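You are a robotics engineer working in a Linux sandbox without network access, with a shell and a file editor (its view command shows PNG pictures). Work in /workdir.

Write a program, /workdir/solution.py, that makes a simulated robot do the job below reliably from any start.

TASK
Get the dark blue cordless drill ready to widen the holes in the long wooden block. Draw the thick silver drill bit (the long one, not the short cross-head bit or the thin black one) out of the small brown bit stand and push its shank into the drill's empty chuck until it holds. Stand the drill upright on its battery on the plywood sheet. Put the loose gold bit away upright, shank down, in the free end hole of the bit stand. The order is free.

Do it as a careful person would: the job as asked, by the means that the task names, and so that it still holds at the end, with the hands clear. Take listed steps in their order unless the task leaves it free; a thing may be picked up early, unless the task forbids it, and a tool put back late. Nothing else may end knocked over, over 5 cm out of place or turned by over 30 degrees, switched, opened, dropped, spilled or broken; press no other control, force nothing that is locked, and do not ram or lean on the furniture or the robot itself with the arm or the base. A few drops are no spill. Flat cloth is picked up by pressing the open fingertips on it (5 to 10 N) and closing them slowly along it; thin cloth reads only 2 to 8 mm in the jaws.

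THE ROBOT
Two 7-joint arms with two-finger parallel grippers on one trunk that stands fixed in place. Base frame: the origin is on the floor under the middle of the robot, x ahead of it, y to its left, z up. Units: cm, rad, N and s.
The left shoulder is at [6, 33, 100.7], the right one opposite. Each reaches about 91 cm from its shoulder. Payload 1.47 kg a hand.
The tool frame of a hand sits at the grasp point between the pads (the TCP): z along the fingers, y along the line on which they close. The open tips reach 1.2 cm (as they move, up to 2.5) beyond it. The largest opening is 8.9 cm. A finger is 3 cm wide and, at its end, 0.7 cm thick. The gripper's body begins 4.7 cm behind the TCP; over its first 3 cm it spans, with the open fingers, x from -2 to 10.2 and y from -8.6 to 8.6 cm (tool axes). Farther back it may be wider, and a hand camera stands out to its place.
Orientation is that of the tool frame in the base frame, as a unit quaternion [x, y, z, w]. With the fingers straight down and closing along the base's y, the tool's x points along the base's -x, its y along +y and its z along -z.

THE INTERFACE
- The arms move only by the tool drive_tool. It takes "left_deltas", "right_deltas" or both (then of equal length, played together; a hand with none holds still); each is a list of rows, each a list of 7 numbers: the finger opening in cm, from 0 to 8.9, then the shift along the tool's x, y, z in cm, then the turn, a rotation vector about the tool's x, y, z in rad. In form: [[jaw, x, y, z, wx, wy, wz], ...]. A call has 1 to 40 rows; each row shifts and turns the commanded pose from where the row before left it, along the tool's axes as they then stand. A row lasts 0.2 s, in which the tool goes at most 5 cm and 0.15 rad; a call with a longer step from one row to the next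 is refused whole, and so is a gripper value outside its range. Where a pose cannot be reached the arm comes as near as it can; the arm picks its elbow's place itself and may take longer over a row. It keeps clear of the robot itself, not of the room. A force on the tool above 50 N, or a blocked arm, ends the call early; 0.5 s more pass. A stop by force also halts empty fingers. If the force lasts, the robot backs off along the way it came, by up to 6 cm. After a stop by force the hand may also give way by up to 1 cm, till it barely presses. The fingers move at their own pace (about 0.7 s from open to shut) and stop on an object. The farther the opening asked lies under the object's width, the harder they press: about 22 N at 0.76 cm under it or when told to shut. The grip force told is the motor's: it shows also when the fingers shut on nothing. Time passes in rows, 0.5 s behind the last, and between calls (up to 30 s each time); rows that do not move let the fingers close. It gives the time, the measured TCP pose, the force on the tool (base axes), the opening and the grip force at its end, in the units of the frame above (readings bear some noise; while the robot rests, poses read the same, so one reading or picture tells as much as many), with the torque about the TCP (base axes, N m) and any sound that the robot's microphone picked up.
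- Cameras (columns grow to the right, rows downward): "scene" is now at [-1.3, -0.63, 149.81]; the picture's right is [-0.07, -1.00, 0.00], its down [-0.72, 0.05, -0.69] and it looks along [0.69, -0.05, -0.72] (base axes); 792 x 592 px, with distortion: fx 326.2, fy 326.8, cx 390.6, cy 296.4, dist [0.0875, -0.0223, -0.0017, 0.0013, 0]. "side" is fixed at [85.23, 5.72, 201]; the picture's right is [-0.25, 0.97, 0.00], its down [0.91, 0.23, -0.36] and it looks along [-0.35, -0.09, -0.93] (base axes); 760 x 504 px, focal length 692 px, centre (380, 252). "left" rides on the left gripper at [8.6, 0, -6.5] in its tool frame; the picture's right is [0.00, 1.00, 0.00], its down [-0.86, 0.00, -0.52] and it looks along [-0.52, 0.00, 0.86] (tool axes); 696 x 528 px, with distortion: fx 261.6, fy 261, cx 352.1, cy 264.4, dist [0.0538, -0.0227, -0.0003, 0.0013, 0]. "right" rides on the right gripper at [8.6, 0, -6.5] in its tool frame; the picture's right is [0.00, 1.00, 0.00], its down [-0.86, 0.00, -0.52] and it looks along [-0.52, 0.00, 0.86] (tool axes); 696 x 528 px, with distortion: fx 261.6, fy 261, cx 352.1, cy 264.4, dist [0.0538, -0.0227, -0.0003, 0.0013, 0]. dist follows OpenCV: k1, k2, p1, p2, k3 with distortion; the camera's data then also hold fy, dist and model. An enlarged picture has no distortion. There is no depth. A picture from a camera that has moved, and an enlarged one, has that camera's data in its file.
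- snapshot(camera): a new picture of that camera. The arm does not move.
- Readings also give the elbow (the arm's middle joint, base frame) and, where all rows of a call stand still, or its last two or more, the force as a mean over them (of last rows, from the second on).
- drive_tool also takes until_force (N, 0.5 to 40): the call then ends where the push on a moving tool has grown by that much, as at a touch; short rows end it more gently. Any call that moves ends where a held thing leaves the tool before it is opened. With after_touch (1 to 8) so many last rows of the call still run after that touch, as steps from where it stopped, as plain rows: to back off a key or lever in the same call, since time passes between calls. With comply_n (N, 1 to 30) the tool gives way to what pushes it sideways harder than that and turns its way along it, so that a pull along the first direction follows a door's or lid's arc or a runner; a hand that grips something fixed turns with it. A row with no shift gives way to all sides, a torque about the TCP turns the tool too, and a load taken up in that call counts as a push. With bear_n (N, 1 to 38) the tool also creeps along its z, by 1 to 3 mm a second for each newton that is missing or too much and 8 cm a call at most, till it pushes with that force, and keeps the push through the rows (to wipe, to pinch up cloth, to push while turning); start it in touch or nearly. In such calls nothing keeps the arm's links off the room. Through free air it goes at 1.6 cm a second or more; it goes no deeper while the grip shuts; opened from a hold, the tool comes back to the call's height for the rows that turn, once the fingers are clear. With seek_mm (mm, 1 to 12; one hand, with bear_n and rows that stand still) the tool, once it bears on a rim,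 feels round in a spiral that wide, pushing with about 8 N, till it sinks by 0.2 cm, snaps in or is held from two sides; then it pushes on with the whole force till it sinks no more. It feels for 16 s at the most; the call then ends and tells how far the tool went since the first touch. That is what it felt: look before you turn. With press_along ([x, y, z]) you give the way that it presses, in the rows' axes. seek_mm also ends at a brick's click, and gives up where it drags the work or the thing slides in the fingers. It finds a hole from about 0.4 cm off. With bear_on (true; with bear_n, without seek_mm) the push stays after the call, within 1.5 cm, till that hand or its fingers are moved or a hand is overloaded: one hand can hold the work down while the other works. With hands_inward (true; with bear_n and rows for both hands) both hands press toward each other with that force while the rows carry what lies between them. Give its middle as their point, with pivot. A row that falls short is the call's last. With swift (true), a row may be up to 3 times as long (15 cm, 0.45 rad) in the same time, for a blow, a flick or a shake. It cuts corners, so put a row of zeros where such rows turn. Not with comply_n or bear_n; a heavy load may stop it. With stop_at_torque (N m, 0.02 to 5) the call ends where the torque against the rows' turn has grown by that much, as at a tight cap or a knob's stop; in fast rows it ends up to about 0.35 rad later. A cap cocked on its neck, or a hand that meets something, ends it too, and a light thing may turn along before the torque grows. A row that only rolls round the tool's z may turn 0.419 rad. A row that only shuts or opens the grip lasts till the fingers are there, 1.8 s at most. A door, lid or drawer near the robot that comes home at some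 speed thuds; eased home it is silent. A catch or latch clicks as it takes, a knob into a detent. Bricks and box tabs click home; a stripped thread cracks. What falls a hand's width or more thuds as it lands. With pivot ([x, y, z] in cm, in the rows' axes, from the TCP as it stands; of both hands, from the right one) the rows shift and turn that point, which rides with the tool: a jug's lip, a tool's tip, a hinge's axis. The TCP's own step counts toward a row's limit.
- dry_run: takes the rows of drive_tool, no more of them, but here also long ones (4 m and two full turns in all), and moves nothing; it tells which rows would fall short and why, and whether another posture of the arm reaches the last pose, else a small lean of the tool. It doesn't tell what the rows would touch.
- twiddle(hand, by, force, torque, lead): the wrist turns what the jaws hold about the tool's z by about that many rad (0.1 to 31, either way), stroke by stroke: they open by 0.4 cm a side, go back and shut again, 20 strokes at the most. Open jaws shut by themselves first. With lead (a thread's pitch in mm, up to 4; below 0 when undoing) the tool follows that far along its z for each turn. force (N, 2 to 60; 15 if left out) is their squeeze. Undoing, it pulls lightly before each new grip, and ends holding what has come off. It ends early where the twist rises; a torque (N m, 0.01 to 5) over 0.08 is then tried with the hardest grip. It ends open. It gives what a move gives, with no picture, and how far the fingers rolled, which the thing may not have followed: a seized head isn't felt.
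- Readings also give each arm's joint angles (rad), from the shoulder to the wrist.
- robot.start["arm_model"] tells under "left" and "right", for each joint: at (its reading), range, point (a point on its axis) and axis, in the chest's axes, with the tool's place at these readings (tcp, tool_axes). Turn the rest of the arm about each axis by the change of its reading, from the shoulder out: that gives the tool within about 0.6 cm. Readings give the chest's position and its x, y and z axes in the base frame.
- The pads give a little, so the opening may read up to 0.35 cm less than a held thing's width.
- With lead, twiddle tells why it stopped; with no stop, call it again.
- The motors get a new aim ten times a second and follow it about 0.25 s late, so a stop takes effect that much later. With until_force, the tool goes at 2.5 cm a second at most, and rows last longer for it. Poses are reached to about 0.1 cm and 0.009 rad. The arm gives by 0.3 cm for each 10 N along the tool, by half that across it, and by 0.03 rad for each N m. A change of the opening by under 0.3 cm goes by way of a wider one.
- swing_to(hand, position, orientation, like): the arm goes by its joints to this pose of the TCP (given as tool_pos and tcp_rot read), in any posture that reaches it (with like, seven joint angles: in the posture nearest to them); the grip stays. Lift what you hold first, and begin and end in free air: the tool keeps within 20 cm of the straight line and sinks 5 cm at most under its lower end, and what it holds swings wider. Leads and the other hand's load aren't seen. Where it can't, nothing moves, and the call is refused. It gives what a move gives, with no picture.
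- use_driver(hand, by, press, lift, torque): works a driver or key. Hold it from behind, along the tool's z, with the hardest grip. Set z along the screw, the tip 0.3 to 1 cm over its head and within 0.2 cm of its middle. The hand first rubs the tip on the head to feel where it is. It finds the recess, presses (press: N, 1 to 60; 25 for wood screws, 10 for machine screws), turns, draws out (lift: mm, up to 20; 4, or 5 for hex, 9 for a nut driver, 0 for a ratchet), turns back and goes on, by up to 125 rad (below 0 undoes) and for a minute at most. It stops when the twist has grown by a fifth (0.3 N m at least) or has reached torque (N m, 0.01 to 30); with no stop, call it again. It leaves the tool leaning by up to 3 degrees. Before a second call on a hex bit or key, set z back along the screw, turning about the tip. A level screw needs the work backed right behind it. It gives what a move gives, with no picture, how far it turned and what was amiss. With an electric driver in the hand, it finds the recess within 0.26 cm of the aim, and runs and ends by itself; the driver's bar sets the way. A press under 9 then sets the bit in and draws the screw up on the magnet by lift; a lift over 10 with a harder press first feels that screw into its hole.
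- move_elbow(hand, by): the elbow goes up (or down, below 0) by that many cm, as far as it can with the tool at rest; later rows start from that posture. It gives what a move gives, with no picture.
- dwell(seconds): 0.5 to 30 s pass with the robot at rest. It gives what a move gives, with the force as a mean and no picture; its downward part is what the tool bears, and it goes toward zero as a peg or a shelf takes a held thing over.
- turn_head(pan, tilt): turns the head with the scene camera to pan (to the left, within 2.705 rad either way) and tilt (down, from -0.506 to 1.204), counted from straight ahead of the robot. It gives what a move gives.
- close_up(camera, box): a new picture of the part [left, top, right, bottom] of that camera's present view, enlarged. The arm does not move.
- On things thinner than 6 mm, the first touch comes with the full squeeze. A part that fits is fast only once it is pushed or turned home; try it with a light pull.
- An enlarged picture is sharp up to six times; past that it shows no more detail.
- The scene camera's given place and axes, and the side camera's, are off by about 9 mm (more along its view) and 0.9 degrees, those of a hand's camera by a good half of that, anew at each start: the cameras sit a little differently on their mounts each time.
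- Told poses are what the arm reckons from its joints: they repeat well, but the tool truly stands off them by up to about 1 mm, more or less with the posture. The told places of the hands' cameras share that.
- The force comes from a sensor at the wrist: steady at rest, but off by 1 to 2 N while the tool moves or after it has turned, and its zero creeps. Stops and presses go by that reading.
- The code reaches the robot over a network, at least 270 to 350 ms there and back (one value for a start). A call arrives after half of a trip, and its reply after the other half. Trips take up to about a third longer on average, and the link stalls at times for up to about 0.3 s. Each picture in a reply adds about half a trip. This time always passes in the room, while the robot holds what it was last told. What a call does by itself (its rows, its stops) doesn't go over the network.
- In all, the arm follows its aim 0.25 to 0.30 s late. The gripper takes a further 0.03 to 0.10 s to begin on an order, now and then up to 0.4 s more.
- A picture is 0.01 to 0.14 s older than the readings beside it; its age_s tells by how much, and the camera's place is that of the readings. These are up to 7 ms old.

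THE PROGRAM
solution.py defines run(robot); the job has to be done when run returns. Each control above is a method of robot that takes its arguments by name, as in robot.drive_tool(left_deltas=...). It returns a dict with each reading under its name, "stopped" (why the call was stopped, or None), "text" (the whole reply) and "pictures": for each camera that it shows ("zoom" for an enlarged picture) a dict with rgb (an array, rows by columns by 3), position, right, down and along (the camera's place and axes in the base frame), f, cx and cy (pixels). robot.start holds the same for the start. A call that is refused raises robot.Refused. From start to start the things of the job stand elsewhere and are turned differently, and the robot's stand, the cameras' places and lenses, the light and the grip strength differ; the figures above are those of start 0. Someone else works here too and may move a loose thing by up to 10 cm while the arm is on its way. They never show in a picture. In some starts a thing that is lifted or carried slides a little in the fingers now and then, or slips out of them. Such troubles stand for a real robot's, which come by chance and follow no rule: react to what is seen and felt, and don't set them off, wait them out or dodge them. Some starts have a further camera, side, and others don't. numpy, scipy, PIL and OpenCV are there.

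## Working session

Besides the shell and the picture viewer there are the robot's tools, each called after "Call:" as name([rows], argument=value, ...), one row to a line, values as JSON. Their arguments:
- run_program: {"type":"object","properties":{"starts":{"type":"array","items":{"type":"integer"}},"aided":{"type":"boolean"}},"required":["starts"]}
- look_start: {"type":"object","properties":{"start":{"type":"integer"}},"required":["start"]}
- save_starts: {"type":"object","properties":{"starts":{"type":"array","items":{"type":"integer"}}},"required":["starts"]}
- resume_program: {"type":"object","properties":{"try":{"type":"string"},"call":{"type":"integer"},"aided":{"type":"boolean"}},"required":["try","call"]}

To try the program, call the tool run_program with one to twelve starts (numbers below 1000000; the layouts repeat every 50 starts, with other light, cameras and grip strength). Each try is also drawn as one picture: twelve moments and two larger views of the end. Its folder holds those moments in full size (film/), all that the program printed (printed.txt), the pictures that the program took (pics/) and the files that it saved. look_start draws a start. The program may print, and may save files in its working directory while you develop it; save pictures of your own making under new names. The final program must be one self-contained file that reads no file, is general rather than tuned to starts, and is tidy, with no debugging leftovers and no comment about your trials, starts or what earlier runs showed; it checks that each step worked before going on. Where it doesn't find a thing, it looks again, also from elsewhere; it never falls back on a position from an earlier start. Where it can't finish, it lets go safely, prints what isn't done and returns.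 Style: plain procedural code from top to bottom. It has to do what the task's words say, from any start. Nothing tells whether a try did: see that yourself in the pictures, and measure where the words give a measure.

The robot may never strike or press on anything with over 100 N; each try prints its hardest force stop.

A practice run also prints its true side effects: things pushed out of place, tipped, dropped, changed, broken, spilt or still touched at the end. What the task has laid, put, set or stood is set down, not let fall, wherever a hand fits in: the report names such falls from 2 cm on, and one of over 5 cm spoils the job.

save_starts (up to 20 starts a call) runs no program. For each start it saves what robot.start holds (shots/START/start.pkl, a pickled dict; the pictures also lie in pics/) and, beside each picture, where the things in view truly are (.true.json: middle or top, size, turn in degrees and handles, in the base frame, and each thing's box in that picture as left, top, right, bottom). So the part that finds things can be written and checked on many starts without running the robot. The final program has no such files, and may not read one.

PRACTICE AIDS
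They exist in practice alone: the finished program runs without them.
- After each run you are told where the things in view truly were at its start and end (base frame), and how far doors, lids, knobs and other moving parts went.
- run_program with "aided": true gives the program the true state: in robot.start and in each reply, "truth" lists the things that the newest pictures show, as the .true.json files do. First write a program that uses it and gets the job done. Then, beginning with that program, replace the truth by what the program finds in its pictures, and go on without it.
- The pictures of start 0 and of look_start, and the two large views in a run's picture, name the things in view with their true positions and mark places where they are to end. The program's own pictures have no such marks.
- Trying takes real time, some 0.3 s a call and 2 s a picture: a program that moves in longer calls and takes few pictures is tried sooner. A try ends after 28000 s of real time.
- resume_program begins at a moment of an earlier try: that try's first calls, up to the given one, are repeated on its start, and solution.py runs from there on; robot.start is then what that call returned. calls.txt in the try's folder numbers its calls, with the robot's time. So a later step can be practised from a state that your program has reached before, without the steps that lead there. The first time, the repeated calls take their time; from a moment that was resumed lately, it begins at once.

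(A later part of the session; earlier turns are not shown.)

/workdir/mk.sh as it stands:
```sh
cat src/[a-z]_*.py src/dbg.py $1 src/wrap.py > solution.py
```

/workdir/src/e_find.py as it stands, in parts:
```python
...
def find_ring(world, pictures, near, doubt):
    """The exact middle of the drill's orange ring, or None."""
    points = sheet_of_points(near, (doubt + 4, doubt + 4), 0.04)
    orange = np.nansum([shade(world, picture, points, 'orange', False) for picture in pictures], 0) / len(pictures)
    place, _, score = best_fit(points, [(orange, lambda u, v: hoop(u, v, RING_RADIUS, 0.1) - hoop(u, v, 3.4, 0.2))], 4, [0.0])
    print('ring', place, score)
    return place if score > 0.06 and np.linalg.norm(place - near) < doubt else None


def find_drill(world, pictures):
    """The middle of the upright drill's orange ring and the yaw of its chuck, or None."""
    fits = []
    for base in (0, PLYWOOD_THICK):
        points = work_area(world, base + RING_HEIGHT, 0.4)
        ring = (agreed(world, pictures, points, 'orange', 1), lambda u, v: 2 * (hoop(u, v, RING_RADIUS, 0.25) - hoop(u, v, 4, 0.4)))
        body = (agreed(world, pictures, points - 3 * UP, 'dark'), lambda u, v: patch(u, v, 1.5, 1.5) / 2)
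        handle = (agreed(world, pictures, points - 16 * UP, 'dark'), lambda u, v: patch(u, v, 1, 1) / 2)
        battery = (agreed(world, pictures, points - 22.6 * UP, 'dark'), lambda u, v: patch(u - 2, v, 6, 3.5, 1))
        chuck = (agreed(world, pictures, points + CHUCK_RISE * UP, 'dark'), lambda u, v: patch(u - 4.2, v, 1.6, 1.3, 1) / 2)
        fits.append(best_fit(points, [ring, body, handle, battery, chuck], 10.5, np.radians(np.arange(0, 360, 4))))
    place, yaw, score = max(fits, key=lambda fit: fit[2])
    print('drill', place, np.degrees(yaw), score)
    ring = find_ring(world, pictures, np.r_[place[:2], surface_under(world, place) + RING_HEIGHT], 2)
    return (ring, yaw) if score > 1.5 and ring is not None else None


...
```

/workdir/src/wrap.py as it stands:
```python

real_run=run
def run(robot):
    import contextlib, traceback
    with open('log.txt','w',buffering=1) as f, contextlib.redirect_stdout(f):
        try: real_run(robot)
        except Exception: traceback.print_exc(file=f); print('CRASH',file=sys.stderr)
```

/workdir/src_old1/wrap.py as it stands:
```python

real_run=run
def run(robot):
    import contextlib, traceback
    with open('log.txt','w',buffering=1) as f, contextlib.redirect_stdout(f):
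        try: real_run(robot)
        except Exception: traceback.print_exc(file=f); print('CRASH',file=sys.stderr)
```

```bash
cd /workdir; cat > lq.sh <<'E'
for d in "$@"; do echo "== $d"; grep -v "^   # [0-9]\|^hole [0-9]\|^ \[\|^block\|^clamp\|^ply\|^was" $d/log.txt | sed -E 's/([0-9]\.[0-9]{2})[0-9]+/\1/g; s/  +/ /g; s/ swing_to it found no way there; nothing moved//' | cut -c1-150 | tr '\n' ';' ; echo; done
E
sh lq.sh runs/021_*
```

```text
== runs/021_start38
drill [ 60. 25.2 103.43] 268.0 1.91;ring [ 60.04 25.28 103.43] 0.13;stand [54. 3.6 78.28] 174.0 0.70;carry 105 0.21 185 [ 57. -31. 106.08];ring [ 60.04 25.28 103.43] 0.18;ring [ 60.08 25.32 103.43] 0.31;REL grip [ 3.61 2.32 -1.67] dz -7.95 yaw -103 -90.0 tilt 0 roll 0.0 op 5.66 [ 1.3 -2.8 1. ];REL carry [ 3.45 2.41 -2. ] dz -8.0 yaw -102 -89.0 tilt 2 roll 0.0 op 5.62 [ 1.4 -0.1 -15.5];REL carry [ 2.96 2.42 -1.87] dz -8.52 yaw -103 -173.0 tilt 4 roll 0.0 op 5.54 [ 0.5 -0.3 -16.1];REL carry [ 3.01 2.42 -1.81] dz -8.47 yaw -102 -172.0 tilt 4 roll 0.0 op 5.54 [ 0.5 0.3 -15.4];REL free [-6.4 2.34 8.31] dz -19.75 yaw -105 -175.0 tilt 0 roll -0.2 op 8.89 [-0.3 -0.1 0. ];drill [ 56.4 -30.8 104.63] 184.0 2.04;ring [ 56.4 -30.8 104.63] 0.16;ring [ 56.44 -30.68 104.63] 0.33;hole [ 51.68 -28.1 107.4 ] [0.01 0.02 0.02];ring [ 56.45 -31.95 104.63] 0.34;stand [54. 3.6 78.28] 174.0 0.69;stand [53.86 3.67 78.28] 174.39 0.77;slots [[1. 0.35 0.03 0.27];slots [[0.27 0.03 0.35 1. ];hole [48.58 4.14 78.25] [0.02 0.02];stand moved? 0.13 0.16; # REFUSED;line up 0 [ 0.78 -0.63 0. ] -0.59;held [-0.19 0. 7.39] 91.00 0.95 [-0.02 -0.69 0.72];peck [0.02 0.04 1.03] 0.7;push 14 2.34 True;drill [ 56.4 -32. 104.63] 140.0 1.78;ring [ 56.48 -32.08 104.63] 0.12;stand [54. 3.6 78.28] 174.0 0.73;stand [53.86 3.67 78.28] 174.39 0.75;slots [[1. 0.32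 1. 0.3 ];slots [[0.3 1. 0.32 1. ];hole [48.59 4.14 78.24] [0.01 0.01];bit [49.54 10.08 75.23] 180.0 0.81;bit [49.36 10.08 76.43] 180.0 0.51;bit [ 63.76 -44.28 85.33] 0.0 0.50;bit [49.66 10.08 75.23] 180.0 0.89;ends [np.float32(0.01), np.float32(0.20)];bit [49.54 10.02 75.23] 180.0 0.91;line up 0 [-0.17 -0.98 0. ] -0.55;held [-5.52 0. 2. ] 182.0 0.87 [-0.75 -0.64 -0.17];stand moved? 0.13 0.08;peck [-1.1 0.02 0.02] 0.55;seated 2.37;gold in 1.0;
== runs/021_start7
drill [ 64.8 34.8 103.71] 272.0 1.84;ring [ 65. 35. 103.71] 0.07;stand [46.4 30.4 78.56] 156.0 0.73;carry 95 0.21 185 [ 53. -21. 106.36];ring [ 65.16 35.12 103.71] 0.24;ring [ 65.08 35.12 103.71] 0.32;REL grip [ 3.36 2.27 -1.48] dz -8.21 yaw -97 -90.0 tilt 0 roll 0.0 op 5.57 [ 4.8 3.6 -1.4];REL carry [ 2.7 2.48 -0.95] dz -8.96 yaw -92 -85.0 tilt 1 roll 1.0 op 5.41 [ 4.3 5.9 -16.7];REL carry [ 2.63 2.73 -0.56] dz -9.12 yaw -88 -168.0 tilt 1 roll 3.1 op 5.31 [ 2.3 2.6 -15.5];REL carry [ 2.58 2.66 -0.58] dz -9.15 yaw -88 -168.0 tilt 1 roll 3.1 op 5.31 [ 2.8 2.3 -15.6];REL free [-6.37 2.71 9. ] dz -19.92 yaw -86 -166.0 tilt 0 roll 3.2 op 8.9 [-0.3 0. -0.3];drill [ 52. -20.4 104.91] 196.0 1.70;ring [ 52.36 -20.72 104.91] 0.12;ring [ 52.36 -20.68 104.91] 0.38;hole [ 48.21 -18.15 107.45] [0.02 0.01 0.01];ring [ 52.47 -21.98 104.91] 0.33;stand [46.4 30.8 78.56] 156.0 0.72;stand [46.61 30.59 78.56] 156.39 0.76;slots [[0.26 0.1 0.28 0.87];slots [[0.87 0.28 0.1 0.26];hole [51.29 28.5 78.33] [0.03 0.03];stand moved? 0.06 0.00;line up 0 [ 0.74 -0.67 0. ] -0.60;held [-0.91 0. 8.02] 96.00 0.90 [-0.33 -0.7 0.63];line up 0 [ 0.81 -0.59 0.01] -0.64;held [-0.85 0. 8.06] 94.0 0.97 [ 0.21 -0.73 0.65];peck [-0.25 0.03 1.08] 0.7;push 14 2.36 True;drill [ 52.4 -22.4 104.91] 136.0 1.66;ring [ 52.72 -22.36 104.91] 0.11;stand [46.4 30.8 78.56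] 156.0 0.75;stand [46.61 30.59 78.56] 156.39 0.78;slots [[0.2 0.99 0.22 0.89];slots [[0.89 0.22 0.99 0.2 ];hole [51.31 28.49 78.29] [0.03 0.03];bit [54.76 19.98 75.51] 180.0 0.71;bit [54.04 20.52 76.71] 180.0 0.42;bit [ 46.12 -29.34 85.61] 185.0 0.42;bit [54.76 19.86 75.51] 180.0 0.88;ends [np.float32(0.01), np.float32(0.19)];bit [54.76 19.92 75.51] 180.0 0.92;line up 0 [ 0. -1. 0.] -0.57;held [-7.46 0. 2.12] 182.0 0.91 [-0.67 -0.65 -0.35];stand moved? 0.16 0.03;peck [-1.14 0.02 0.02] 0.61;seated 2.37;gold in 1.0;
```

View /workdir/runs/021_start7/film.png

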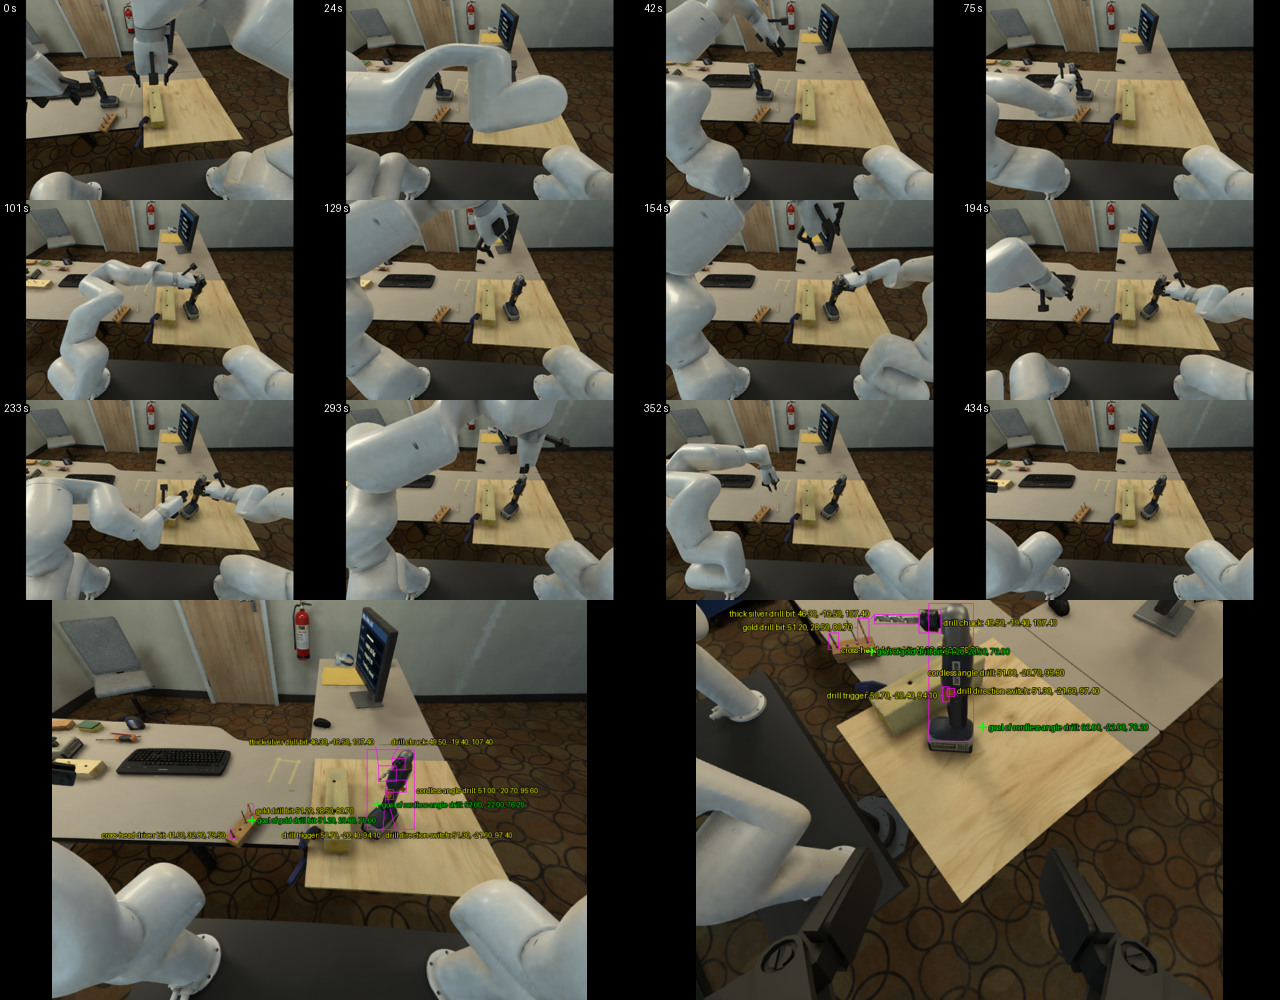

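```bash
cd /workdir && python - <<'E'
s=open('src/e_find.py').read()
s=s.replace("score > 0.06 and","score > 0.035 and").replace("score > 1.5 and","score > 1.3 and")
open('src/e_find.py','w').write(s)
E
sh mk.sh
```

```text
(no output)
```

Call:
run_program(starts=[27,33,34,21,5,36], aided=true)

```text
start 27: the program ran to its end; ended at 484 s after 238 calls; force stops 0; side effects: none; picture: runs/022_start27/film.png
truly, at the start (base frame, cm): drill chuck middle [65.0, 26.0, 106.2], turned to -0.0 degrees (shut 0.0, open 360.0); cordless angle drill middle [65.0, 28.1, 94.4], turned -90.0 degrees; plywood sheet top [62.0, -27.0, 76.2], turned 90.0 degrees; gold drill bit middle [54.8, 15.0, 75.3], turned 90.0 degrees; first bit stand hole top [55.5, 10.3, 76.0], turned -179.0 degrees
truly, at the end (base frame, cm): drill chuck middle [55.1, -23.9, 107.4], turned to 0.1 degrees (shut 0.0, open 360.0); cordless angle drill middle [56.4, -25.5, 95.6], turned 128.0 degrees; plywood sheet top [62.0, -27.0, 76.2], turned 90.0 degrees; gold drill bit middle [54.8, 15.0, 75.3], turned 90.0 degrees; first bit stand hole top [55.5, 10.3, 76.0], turned -179.0 degrees; thick silver drill bit middle [52.5, -20.5, 107.4], turned -142.0 degrees; drill direction switch middle [56.5, -26.5, 97.4], slid to 0.5 (shut -0.5, open 0.5); drill trigger middle [56.1, -25.2, 94.1], slid to -0.0 (shut 0.0, open 0.7)
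truly, parts that move: drill chuck turns from 0 (shut) to 360 (open) degrees: -0 at the start, -0.2 to 0.1 on the way, 0.1 at the end; drill direction switch slides from -5 (shut) to 5 (open) mm: 5 at the start, 5 to 5 on the way, 5 at the end; drill trigger slides from 0 (shut) to 7 (open) mm: -0 at the start, -0 to -0 on the way, -0 at the end; sleep key slides from 0 (shut) to 2 (open) mm: -0 at the start, -0 to -0 on the way, -0 at the end; mute key slides from 0 (shut) to 2 (open) mm: -0 at the start, -0 to -0 on the way, -0 at the end; escape key slides from 0 (shut) to 4 (open) mm: -0 at the start, -0 to -0 on the way, -0 at the end; zoom key slides from 0 (shut) to 2 (open) mm: -0 at the start, -0 to -0 on the way, -0 at the end; sliding clamp jaw slides from 0 (shut) to 135 (open) mm: 41.7 at the start, 41.7 to 41.7 on the way, 41.7 at the end

start 33: the program ran to its end; ended at 504 s after 238 calls; force stops 0; side effects: none; picture: runs/022_start33/film.png
truly, at the start (base frame, cm): drill chuck middle [60.0, 26.0, 106.2], turned to -0.0 degrees (shut 0.0, open 360.0); cordless angle drill middle [60.0, 28.1, 94.4], turned -90.0 degrees; plywood sheet top [57.0, -27.0, 76.2], turned 90.0 degrees; gold drill bit middle [49.7, 15.0, 75.3], turned 90.0 degrees; first bit stand hole top [62.8, 7.8, 76.0], turned -90.0 degrees; wooden block middle [50.7, -9.2, 80.6], turned 90.0 degrees; bar clamp middle [37.4, 0.5, 68.1], turned 152.0 degrees; drill direction switch middle [60.5, 28.9, 96.2], slid to 0.5 (shut -0.5, open 0.5)
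truly, at the end (base frame, cm): drill chuck middle [54.4, -25.0, 107.4], turned to -3.2 degrees (shut 0.0, open 360.0); cordless angle drill middle [55.9, -26.3, 95.6], turned 138.0 degrees; plywood sheet top [57.0, -27.0, 76.2], turned 90.0 degrees; gold drill bit middle [62.8, 7.8, 80.7], turned 73.0 degrees; first bit stand hole top [62.8, 7.8, 76.0], turned -90.0 degrees; thick silver drill bit middle [51.2, -22.1, 107.4], turned -132.0 degrees; drill direction switch middle [56.2, -27.2, 97.4], slid to 0.5 (shut -0.5, open 0.5); drill trigger middle [55.6, -26.0, 94.1], slid to -0.0 (shut 0.0, open 0.7)
truly, parts that move: drill chuck turns from 0 (shut) to 360 (open) degrees: -0 at the start, -3.3 to -0 on the way, -3.2 at the end; drill direction switch slides from -5 (shut) to 5 (open) mm: 5 at the start, 5 to 5 on the way, 5 at the end; drill trigger slides from 0 (shut) to 7 (open) mm: -0 at the start, -0 to -0 on the way, -0 at the end; sleep key slides from 0 (shut) to 2 (open) mm: -0 at the start, -0 to -0 on the way, -0 at the end; mute key slides from 0 (shut) to 2 (open) mm: -0 at the start, -0 to -0 on the way, -0 at the end; quieter key slides from 0 (shut) to 2 (open) mm: -0 at the start, -0 to -0 on the way, -0 at the end; escape key slides from 0 (shut) to 4 (open) mm: -0 at the start, -0 to -0 on the way, -0 at the end; louder key slides from 0 (shut) to 2 (open) mm: -0 at the start, -0 to -0 on the way, -0 at the end

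start 34: the program ran to its end; ended at 448 s after 209 calls; force stops 0; side effects: none; picture: runs/022_start34/film.png
truly, at the start (base frame, cm): drill chuck middle [70.0, 21.1, 106.2], turned to -0.0 degrees (shut 0.0, open 360.0); cordless angle drill middle [70.0, 23.1, 94.4], turned -90.0 degrees; plywood sheet top [67.0, -32.0, 76.2], turned 90.0 degrees; gold drill bit middle [59.7, 10.0, 75.3], turned 90.0 degrees; first bit stand hole top [70.2, 2.0, 76.0], turned -86.0 degrees
truly, at the end (base frame, cm): drill chuck middle [54.6, -29.0, 107.4], turned to -1.0 degrees (shut 0.0, open 360.0); cordless angle drill middle [56.1, -30.4, 95.6], turned 137.0 degrees; plywood sheet top [67.0, -32.0, 76.2], turned 90.0 degrees; gold drill bit middle [70.1, 2.0, 80.7], turned 48.0 degrees; first bit stand hole top [70.2, 2.0, 76.0], turned -86.0 degrees; thick silver drill bit middle [51.4, -26.1, 107.4], turned -133.0 degrees; drill direction switch middle [56.3, -31.3, 97.4], slid to 0.5 (shut -0.5, open 0.5); drill trigger middle [55.8, -30.1, 94.1], slid to -0.0 (shut 0.0, open 0.7)
truly, parts that move: drill chuck turns from 0 (shut) to 360 (open) degrees: -0 at the start, -1 to -0 on the way, -1 at the end; drill direction switch slides from -5 (shut) to 5 (open) mm: 5 at the start, 5 to 5 on the way, 5 at the end; drill trigger slides from 0 (shut) to 7 (open) mm: -0 at the start, -0 to -0 on the way, -0 at the end; sleep key slides from 0 (shut) to 2 (open) mm: -0 at the start, -0 to -0 on the way, -0 at the end; mute key slides from 0 (shut) to 2 (open) mm: -0 at the start, -0 to -0 on the way, -0 at the end; zoom key slides from 0 (shut) to 2 (open) mm: -0 at the start, -0 to -0 on the way, -0 at the end; escape key slides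 from 0 (shut) to 4 (open) mm: -0 at the start, -0 to -0 on the way, -0 at the end; sliding clamp jaw slides from 0 (shut) to 135 (open) mm: 41.7 at the start, 41.7 to 41.7 on the way, 41.7 at the end

start 21: the program ran to its end; ended at 469 s after 209 calls; force stops 0; side effects: none; picture: runs/022_start21/film.png
truly, at the start (base frame, cm): drill chuck middle [65.0, 26.1, 106.2], turned to -0.0 degrees (shut 0.0, open 360.0); cordless angle drill middle [65.0, 28.1, 94.4], turned -90.0 degrees; plywood sheet top [62.0, -27.0, 76.2], turned 90.0 degrees; gold drill bit middle [54.7, 15.0, 75.3], turned 90.0 degrees; first bit stand hole top [84.7, 26.0, 76.0], turned -14.0 degrees; wooden block middle [55.7, -9.2, 80.6], turned 90.0 degrees; bar clamp middle [42.4, 0.5, 68.1], turned 152.0 degrees; drill direction switch middle [65.5, 28.9, 96.2], slid to 0.5 (shut -0.5, open 0.5)
truly, at the end (base frame, cm): drill chuck middle [53.3, -25.5, 107.4], turned to 1.3 degrees (shut 0.0, open 360.0); cordless angle drill middle [54.9, -26.8, 95.6], turned 142.0 degrees; plywood sheet top [62.0, -27.0, 76.2], turned 90.0 degrees; gold drill bit middle [84.8, 26.0, 80.7], turned 144.0 degrees; first bit stand hole top [84.7, 26.0, 76.0], turned -14.0 degrees; thick silver drill bit middle [49.9, -22.9, 107.4], turned -128.0 degrees; drill direction switch middle [55.2, -27.7, 97.4], slid to 0.5 (shut -0.5, open 0.5); drill trigger middle [54.5, -26.5, 94.1], slid to -0.0 (shut 0.0, open 0.7)
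truly, parts that move: drill chuck turns from 0 (shut) to 360 (open) degrees: -0 at the start, -0.1 to 1.3 on the way, 1.3 at the end; drill direction switch slides from -5 (shut) to 5 (open) mm: 5 at the start, 5 to 5 on the way, 5 at the end; drill trigger slides from 0 (shut) to 7 (open) mm: -0 at the start, -0 to -0 on the way, -0 at the end; sleep key slides from 0 (shut) to 2 (open) mm: -0 at the start, -0 to -0 on the way, -0 at the end; mute key slides from 0 (shut) to 2 (open) mm: -0 at the start, -0 to -0 on the way, -0 at the end; zoom key slides from 0 (shut) to 2 (open) mm: -0 at the start, -0 to -0 on the way, -0 at the end; escape key slides from 0 (shut) to 4 (open) mm: -0 at the start, -0 to -0 on the way, -0 at the end; sliding clamp jaw slides from 0 (shut) to 135 (open) mm: 41.7 at the start, 41.7 to 41.7 on the way, 41.7 at the end

start 5: the program ran to its end; ended at 526 s after 240 calls; force stops 0; side effects: none; picture: runs/022_start5/film.png
truly, at the start (base frame, cm): drill chuck middle [60.0, 26.0, 106.2], turned to -0.0 degrees (shut 0.0, open 360.0); cordless angle drill middle [60.0, 28.1, 94.4], turned -90.0 degrees; plywood sheet top [57.0, -27.0, 76.2], turned 90.0 degrees; gold drill bit middle [49.8, 15.0, 75.3], turned 90.0 degrees; first bit stand hole top [59.9, 15.2, 76.0], turned 108.0 degrees; drill direction switch middle [60.5, 28.9, 96.2], slid to 0.5 (shut -0.5, open 0.5); drill trigger middle [60.0, 27.6, 92.9], slid to -0.0 (shut 0.0, open 0.7)
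truly, at the end (base frame, cm): drill chuck middle [54.0, -24.9, 107.4], turned to -3.0 degrees (shut 0.0, open 360.0); cordless angle drill middle [55.6, -26.2, 95.6], turned 140.0 degrees; plywood sheet top [57.0, -27.0, 76.2], turned 90.0 degrees; gold drill bit middle [59.9, 15.3, 80.7], turned -167.0 degrees; first bit stand hole top [59.9, 15.2, 76.0], turned 108.0 degrees; thick silver drill bit middle [50.7, -22.1, 107.4], turned 50.0 degrees; drill direction switch middle [55.9, -27.1, 97.4], slid to 0.5 (shut -0.5, open 0.5); drill trigger middle [55.3, -25.9, 94.1], slid to -0.0 (shut 0.0, open 0.7)
truly, parts that move: drill chuck turns from 0 (shut) to 360 (open) degrees: -0 at the start, -3.1 to -0 on the way, -3 at the end; drill direction switch slides from -5 (shut) to 5 (open) mm: 5 at the start, 5 to 5 on the way, 5 at the end; drill trigger slides from 0 (shut) to 7 (open) mm: -0 at the start, -0 to -0 on the way, -0 at the end; sleep key slides from 0 (shut) to 2 (open) mm: -0 at the start, -0 to -0 on the way, -0 at the end; mute key slides from 0 (shut) to 2 (open) mm: -0 at the start, -0 to -0 on the way, -0 at the end; quieter key slides from 0 (shut) to 2 (open) mm: -0 at the start, -0 to -0 on the way, -0 at the end; escape key slides from 0 (shut) to 4 (open) mm: -0 at the start, -0 to -0 on the way, -0 at the end; louder key slides from 0 (shut) to 2 (open) mm: -0 at the start, -0 to -0 on the way, -0 at the end

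start 36: the program ran to its end; ended at 441 s after 208 calls; force stops 0; side effects: none; picture: runs/022_start36/film.png
truly, at the start (base frame, cm): drill chuck middle [70.0, 21.1, 106.2], turned to -0.0 degrees (shut 0.0, open 360.0); cordless angle drill middle [70.0, 23.1, 94.4], turned -90.0 degrees; plywood sheet top [67.0, -32.0, 76.2], turned 90.0 degrees; gold drill bit middle [59.7, 10.0, 75.3], turned 90.0 degrees; first bit stand hole top [46.8, 19.2, 76.0], turned -161.0 degrees; bar clamp middle [47.4, -4.5, 68.1], turned 152.0 degrees; wooden block middle [60.7, -14.2, 80.6], turned 90.0 degrees
truly, at the end (base frame, cm): drill chuck middle [53.9, -29.1, 107.4], turned to -2.3 degrees (shut 0.0, open 360.0); cordless angle drill middle [55.4, -30.4, 95.6], turned 140.0 degrees; plywood sheet top [67.0, -32.0, 76.2], turned 90.0 degrees; gold drill bit middle [46.8, 19.3, 80.7], turned 33.0 degrees; first bit stand hole top [46.8, 19.2, 76.0], turned -161.0 degrees; thick silver drill bit middle [50.6, -26.3, 107.4], turned -130.0 degrees; drill direction switch middle [55.7, -31.3, 97.4], slid to 0.5 (shut -0.5, open 0.5); drill trigger middle [55.1, -30.1, 94.1], slid to -0.0 (shut 0.0, open 0.7)
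truly, parts that move: drill chuck turns from 0 (shut) to 360 (open) degrees: -0 at the start, -2.3 to -0 on the way, -2.3 at the end; drill direction switch slides from -5 (shut) to 5 (open) mm: 5 at the start, 5 to 5 on the way, 5 at the end; drill trigger slides from 0 (shut) to 7 (open) mm: -0 at the start, -0 to -0 on the way, -0 at the end; sleep key slides from 0 (shut) to 2 (open) mm: -0 at the start, -0 to -0 on the way, -0 at the end; mute key slides from 0 (shut) to 2 (open) mm: -0 at the start, -0 to -0 on the way, -0 at the end; zoom key slides from 0 (shut) to 2 (open) mm: -0 at the start, -0 to -0 on the way, -0 at the end; escape key slides from 0 (shut) to 4 (open) mm: -0 at the start, -0 to -0 on the way, -0 at the end; sliding clamp jaw slides from 0 (shut) to 135 (open) mm: 41.7 at the start, 41.7 to 41.7 on the way, 41.7 at the end
```

```bash
cd /workdir; cat > lt.sh <<'E'
for d in "$@"; do echo -n "== $d: "; grep "^Trouble\|^Not done\|Error\|REFUSED\|^carry\|^held\|^peck\|^push\|^seated\|^gold in\|^line up\|left the tool\|thud\|^stand moved" $d/log.txt | sed -E 's/^peck.*/p/; s/^   # ([0-9]+ [a-z_<]+).*(left the tool|thud).*/\1 \2/; s/([0-9]\.[0-9]{2})[0-9]+/\1/g; s/  +/ /g; s/ # REFUSED.*/REF/; s/^(held.*\] [0-9.]+ [-0-9.]+) .*/\1/' | cut -c1-130 | tr '\n' ';' ; echo; done
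E
sh lt.sh runs/022_*
```

```text
== runs/022_start21: carry 95 0.21 195 [ 57. -27. 106.12];stand moved? 0.04 0.16;REF;line up 0 [ 0.63 -0.77 -0.07] 0.60;held [-1.82 0. 7.4 ] 105.0 0.95;p;p;p;p;p;p;p;p;p;push 14 2.39 True;line up 0 [0.77 0.64 0. ] 0.30;held [-6.75 0. 7.26] 139.0 0.58;stand moved? 0.0 1.0;p;seated 2.36;gold in 1.0;
== runs/022_start27: carry 95 0.21 195 [ 57. -26. 106.16];stand moved? 0.11 0.18;line up 0 [ 0.78 -0.62 -0. ] -0.60;held [-0.26 0. 8.17] 91.00 0.96;p;p;p;p;p;p;push 14 2.83 True;Trouble in putting the gold bit away: the left arm has no clear way there;Trouble in putting the gold bit away: the left arm has no clear way there;Trouble in putting the gold bit away: the left arm has no clear way there;Not done: putting the gold bit away;
== runs/022_start33: carry 105 0.21 185 [ 57. -26. 106.35];stand moved? 0.10 0.02;line up 0 [ 0.75 -0.66 0. ] 0.61;held [-0.19 0. 7.94] 91.00 0.84;p;push 14 2.75 True;177 play<glide<pick_up_bit<put_gold_bit_away thud;Trouble in putting the gold bit away: the gold bit did not stay in the fingers;178 travel<reach<look_from<search left the tool;Trouble in putting the gold bit away: the left arm was stopped on its way;line up 0 [ 0.77 -0.64 0. ] -0.48;held [-7.02 0. 2.1 ] 179.0 0.74;stand moved? 0.04 0.38;p;seated 1.96;gold in 1.0;
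== runs/022_start34: carry 105 0.21 175 [ 57. -31. 106.21];stand moved? 0.06 0.16;line up 0 [ 0.74 -0.67 0. ] -0.60;held [0.11 0. 7.74] 90.00 0.94;p;push 14 2.60 True;line up 0 [ 0.77 -0.64 0. ] -0.46;held [-7.61 0. 2.32] 181.0 0.54;stand moved? 0.05 0.34;p;seated 2.40;gold in 1.0;
== runs/022_start36: carry 105 0.21 175 [ 57. -31. 106.11];stand moved? 0.12 0.02;REF;line up 0 [ 0.78 -0.63 0. ] 0.59;held [0.02 0. 7.72] 89.00 0.93;p;push 14 2.55 True;REF;REF;REF;line up 0 [ 0.17 -0.98 0. ] -0.56;held [-7.31 0. 2. ] 181.0 0.91;stand moved? 0.14 0.01;p;seated 2.23;gold in 1.0;
== runs/022_start5: carry 105 0.21 185 [ 57. -26. 106.16];stand moved? 0.09 0.01;line up 0 [ 0.78 -0.63 0. ] -0.60;held [0.03 0. 7.52] 90.00 0.95;p;push 14 2.29 True;Trouble in putting the gold bit away: the gold bit did not stay in the fingers;line up 0 [-0.17 -0.98 0. ] -0.61;held [-7.22 0. 2.03] 180.0 0.96;stand moved? 0.08 0.0;p;seated 2.25;gold in 1.0;
```

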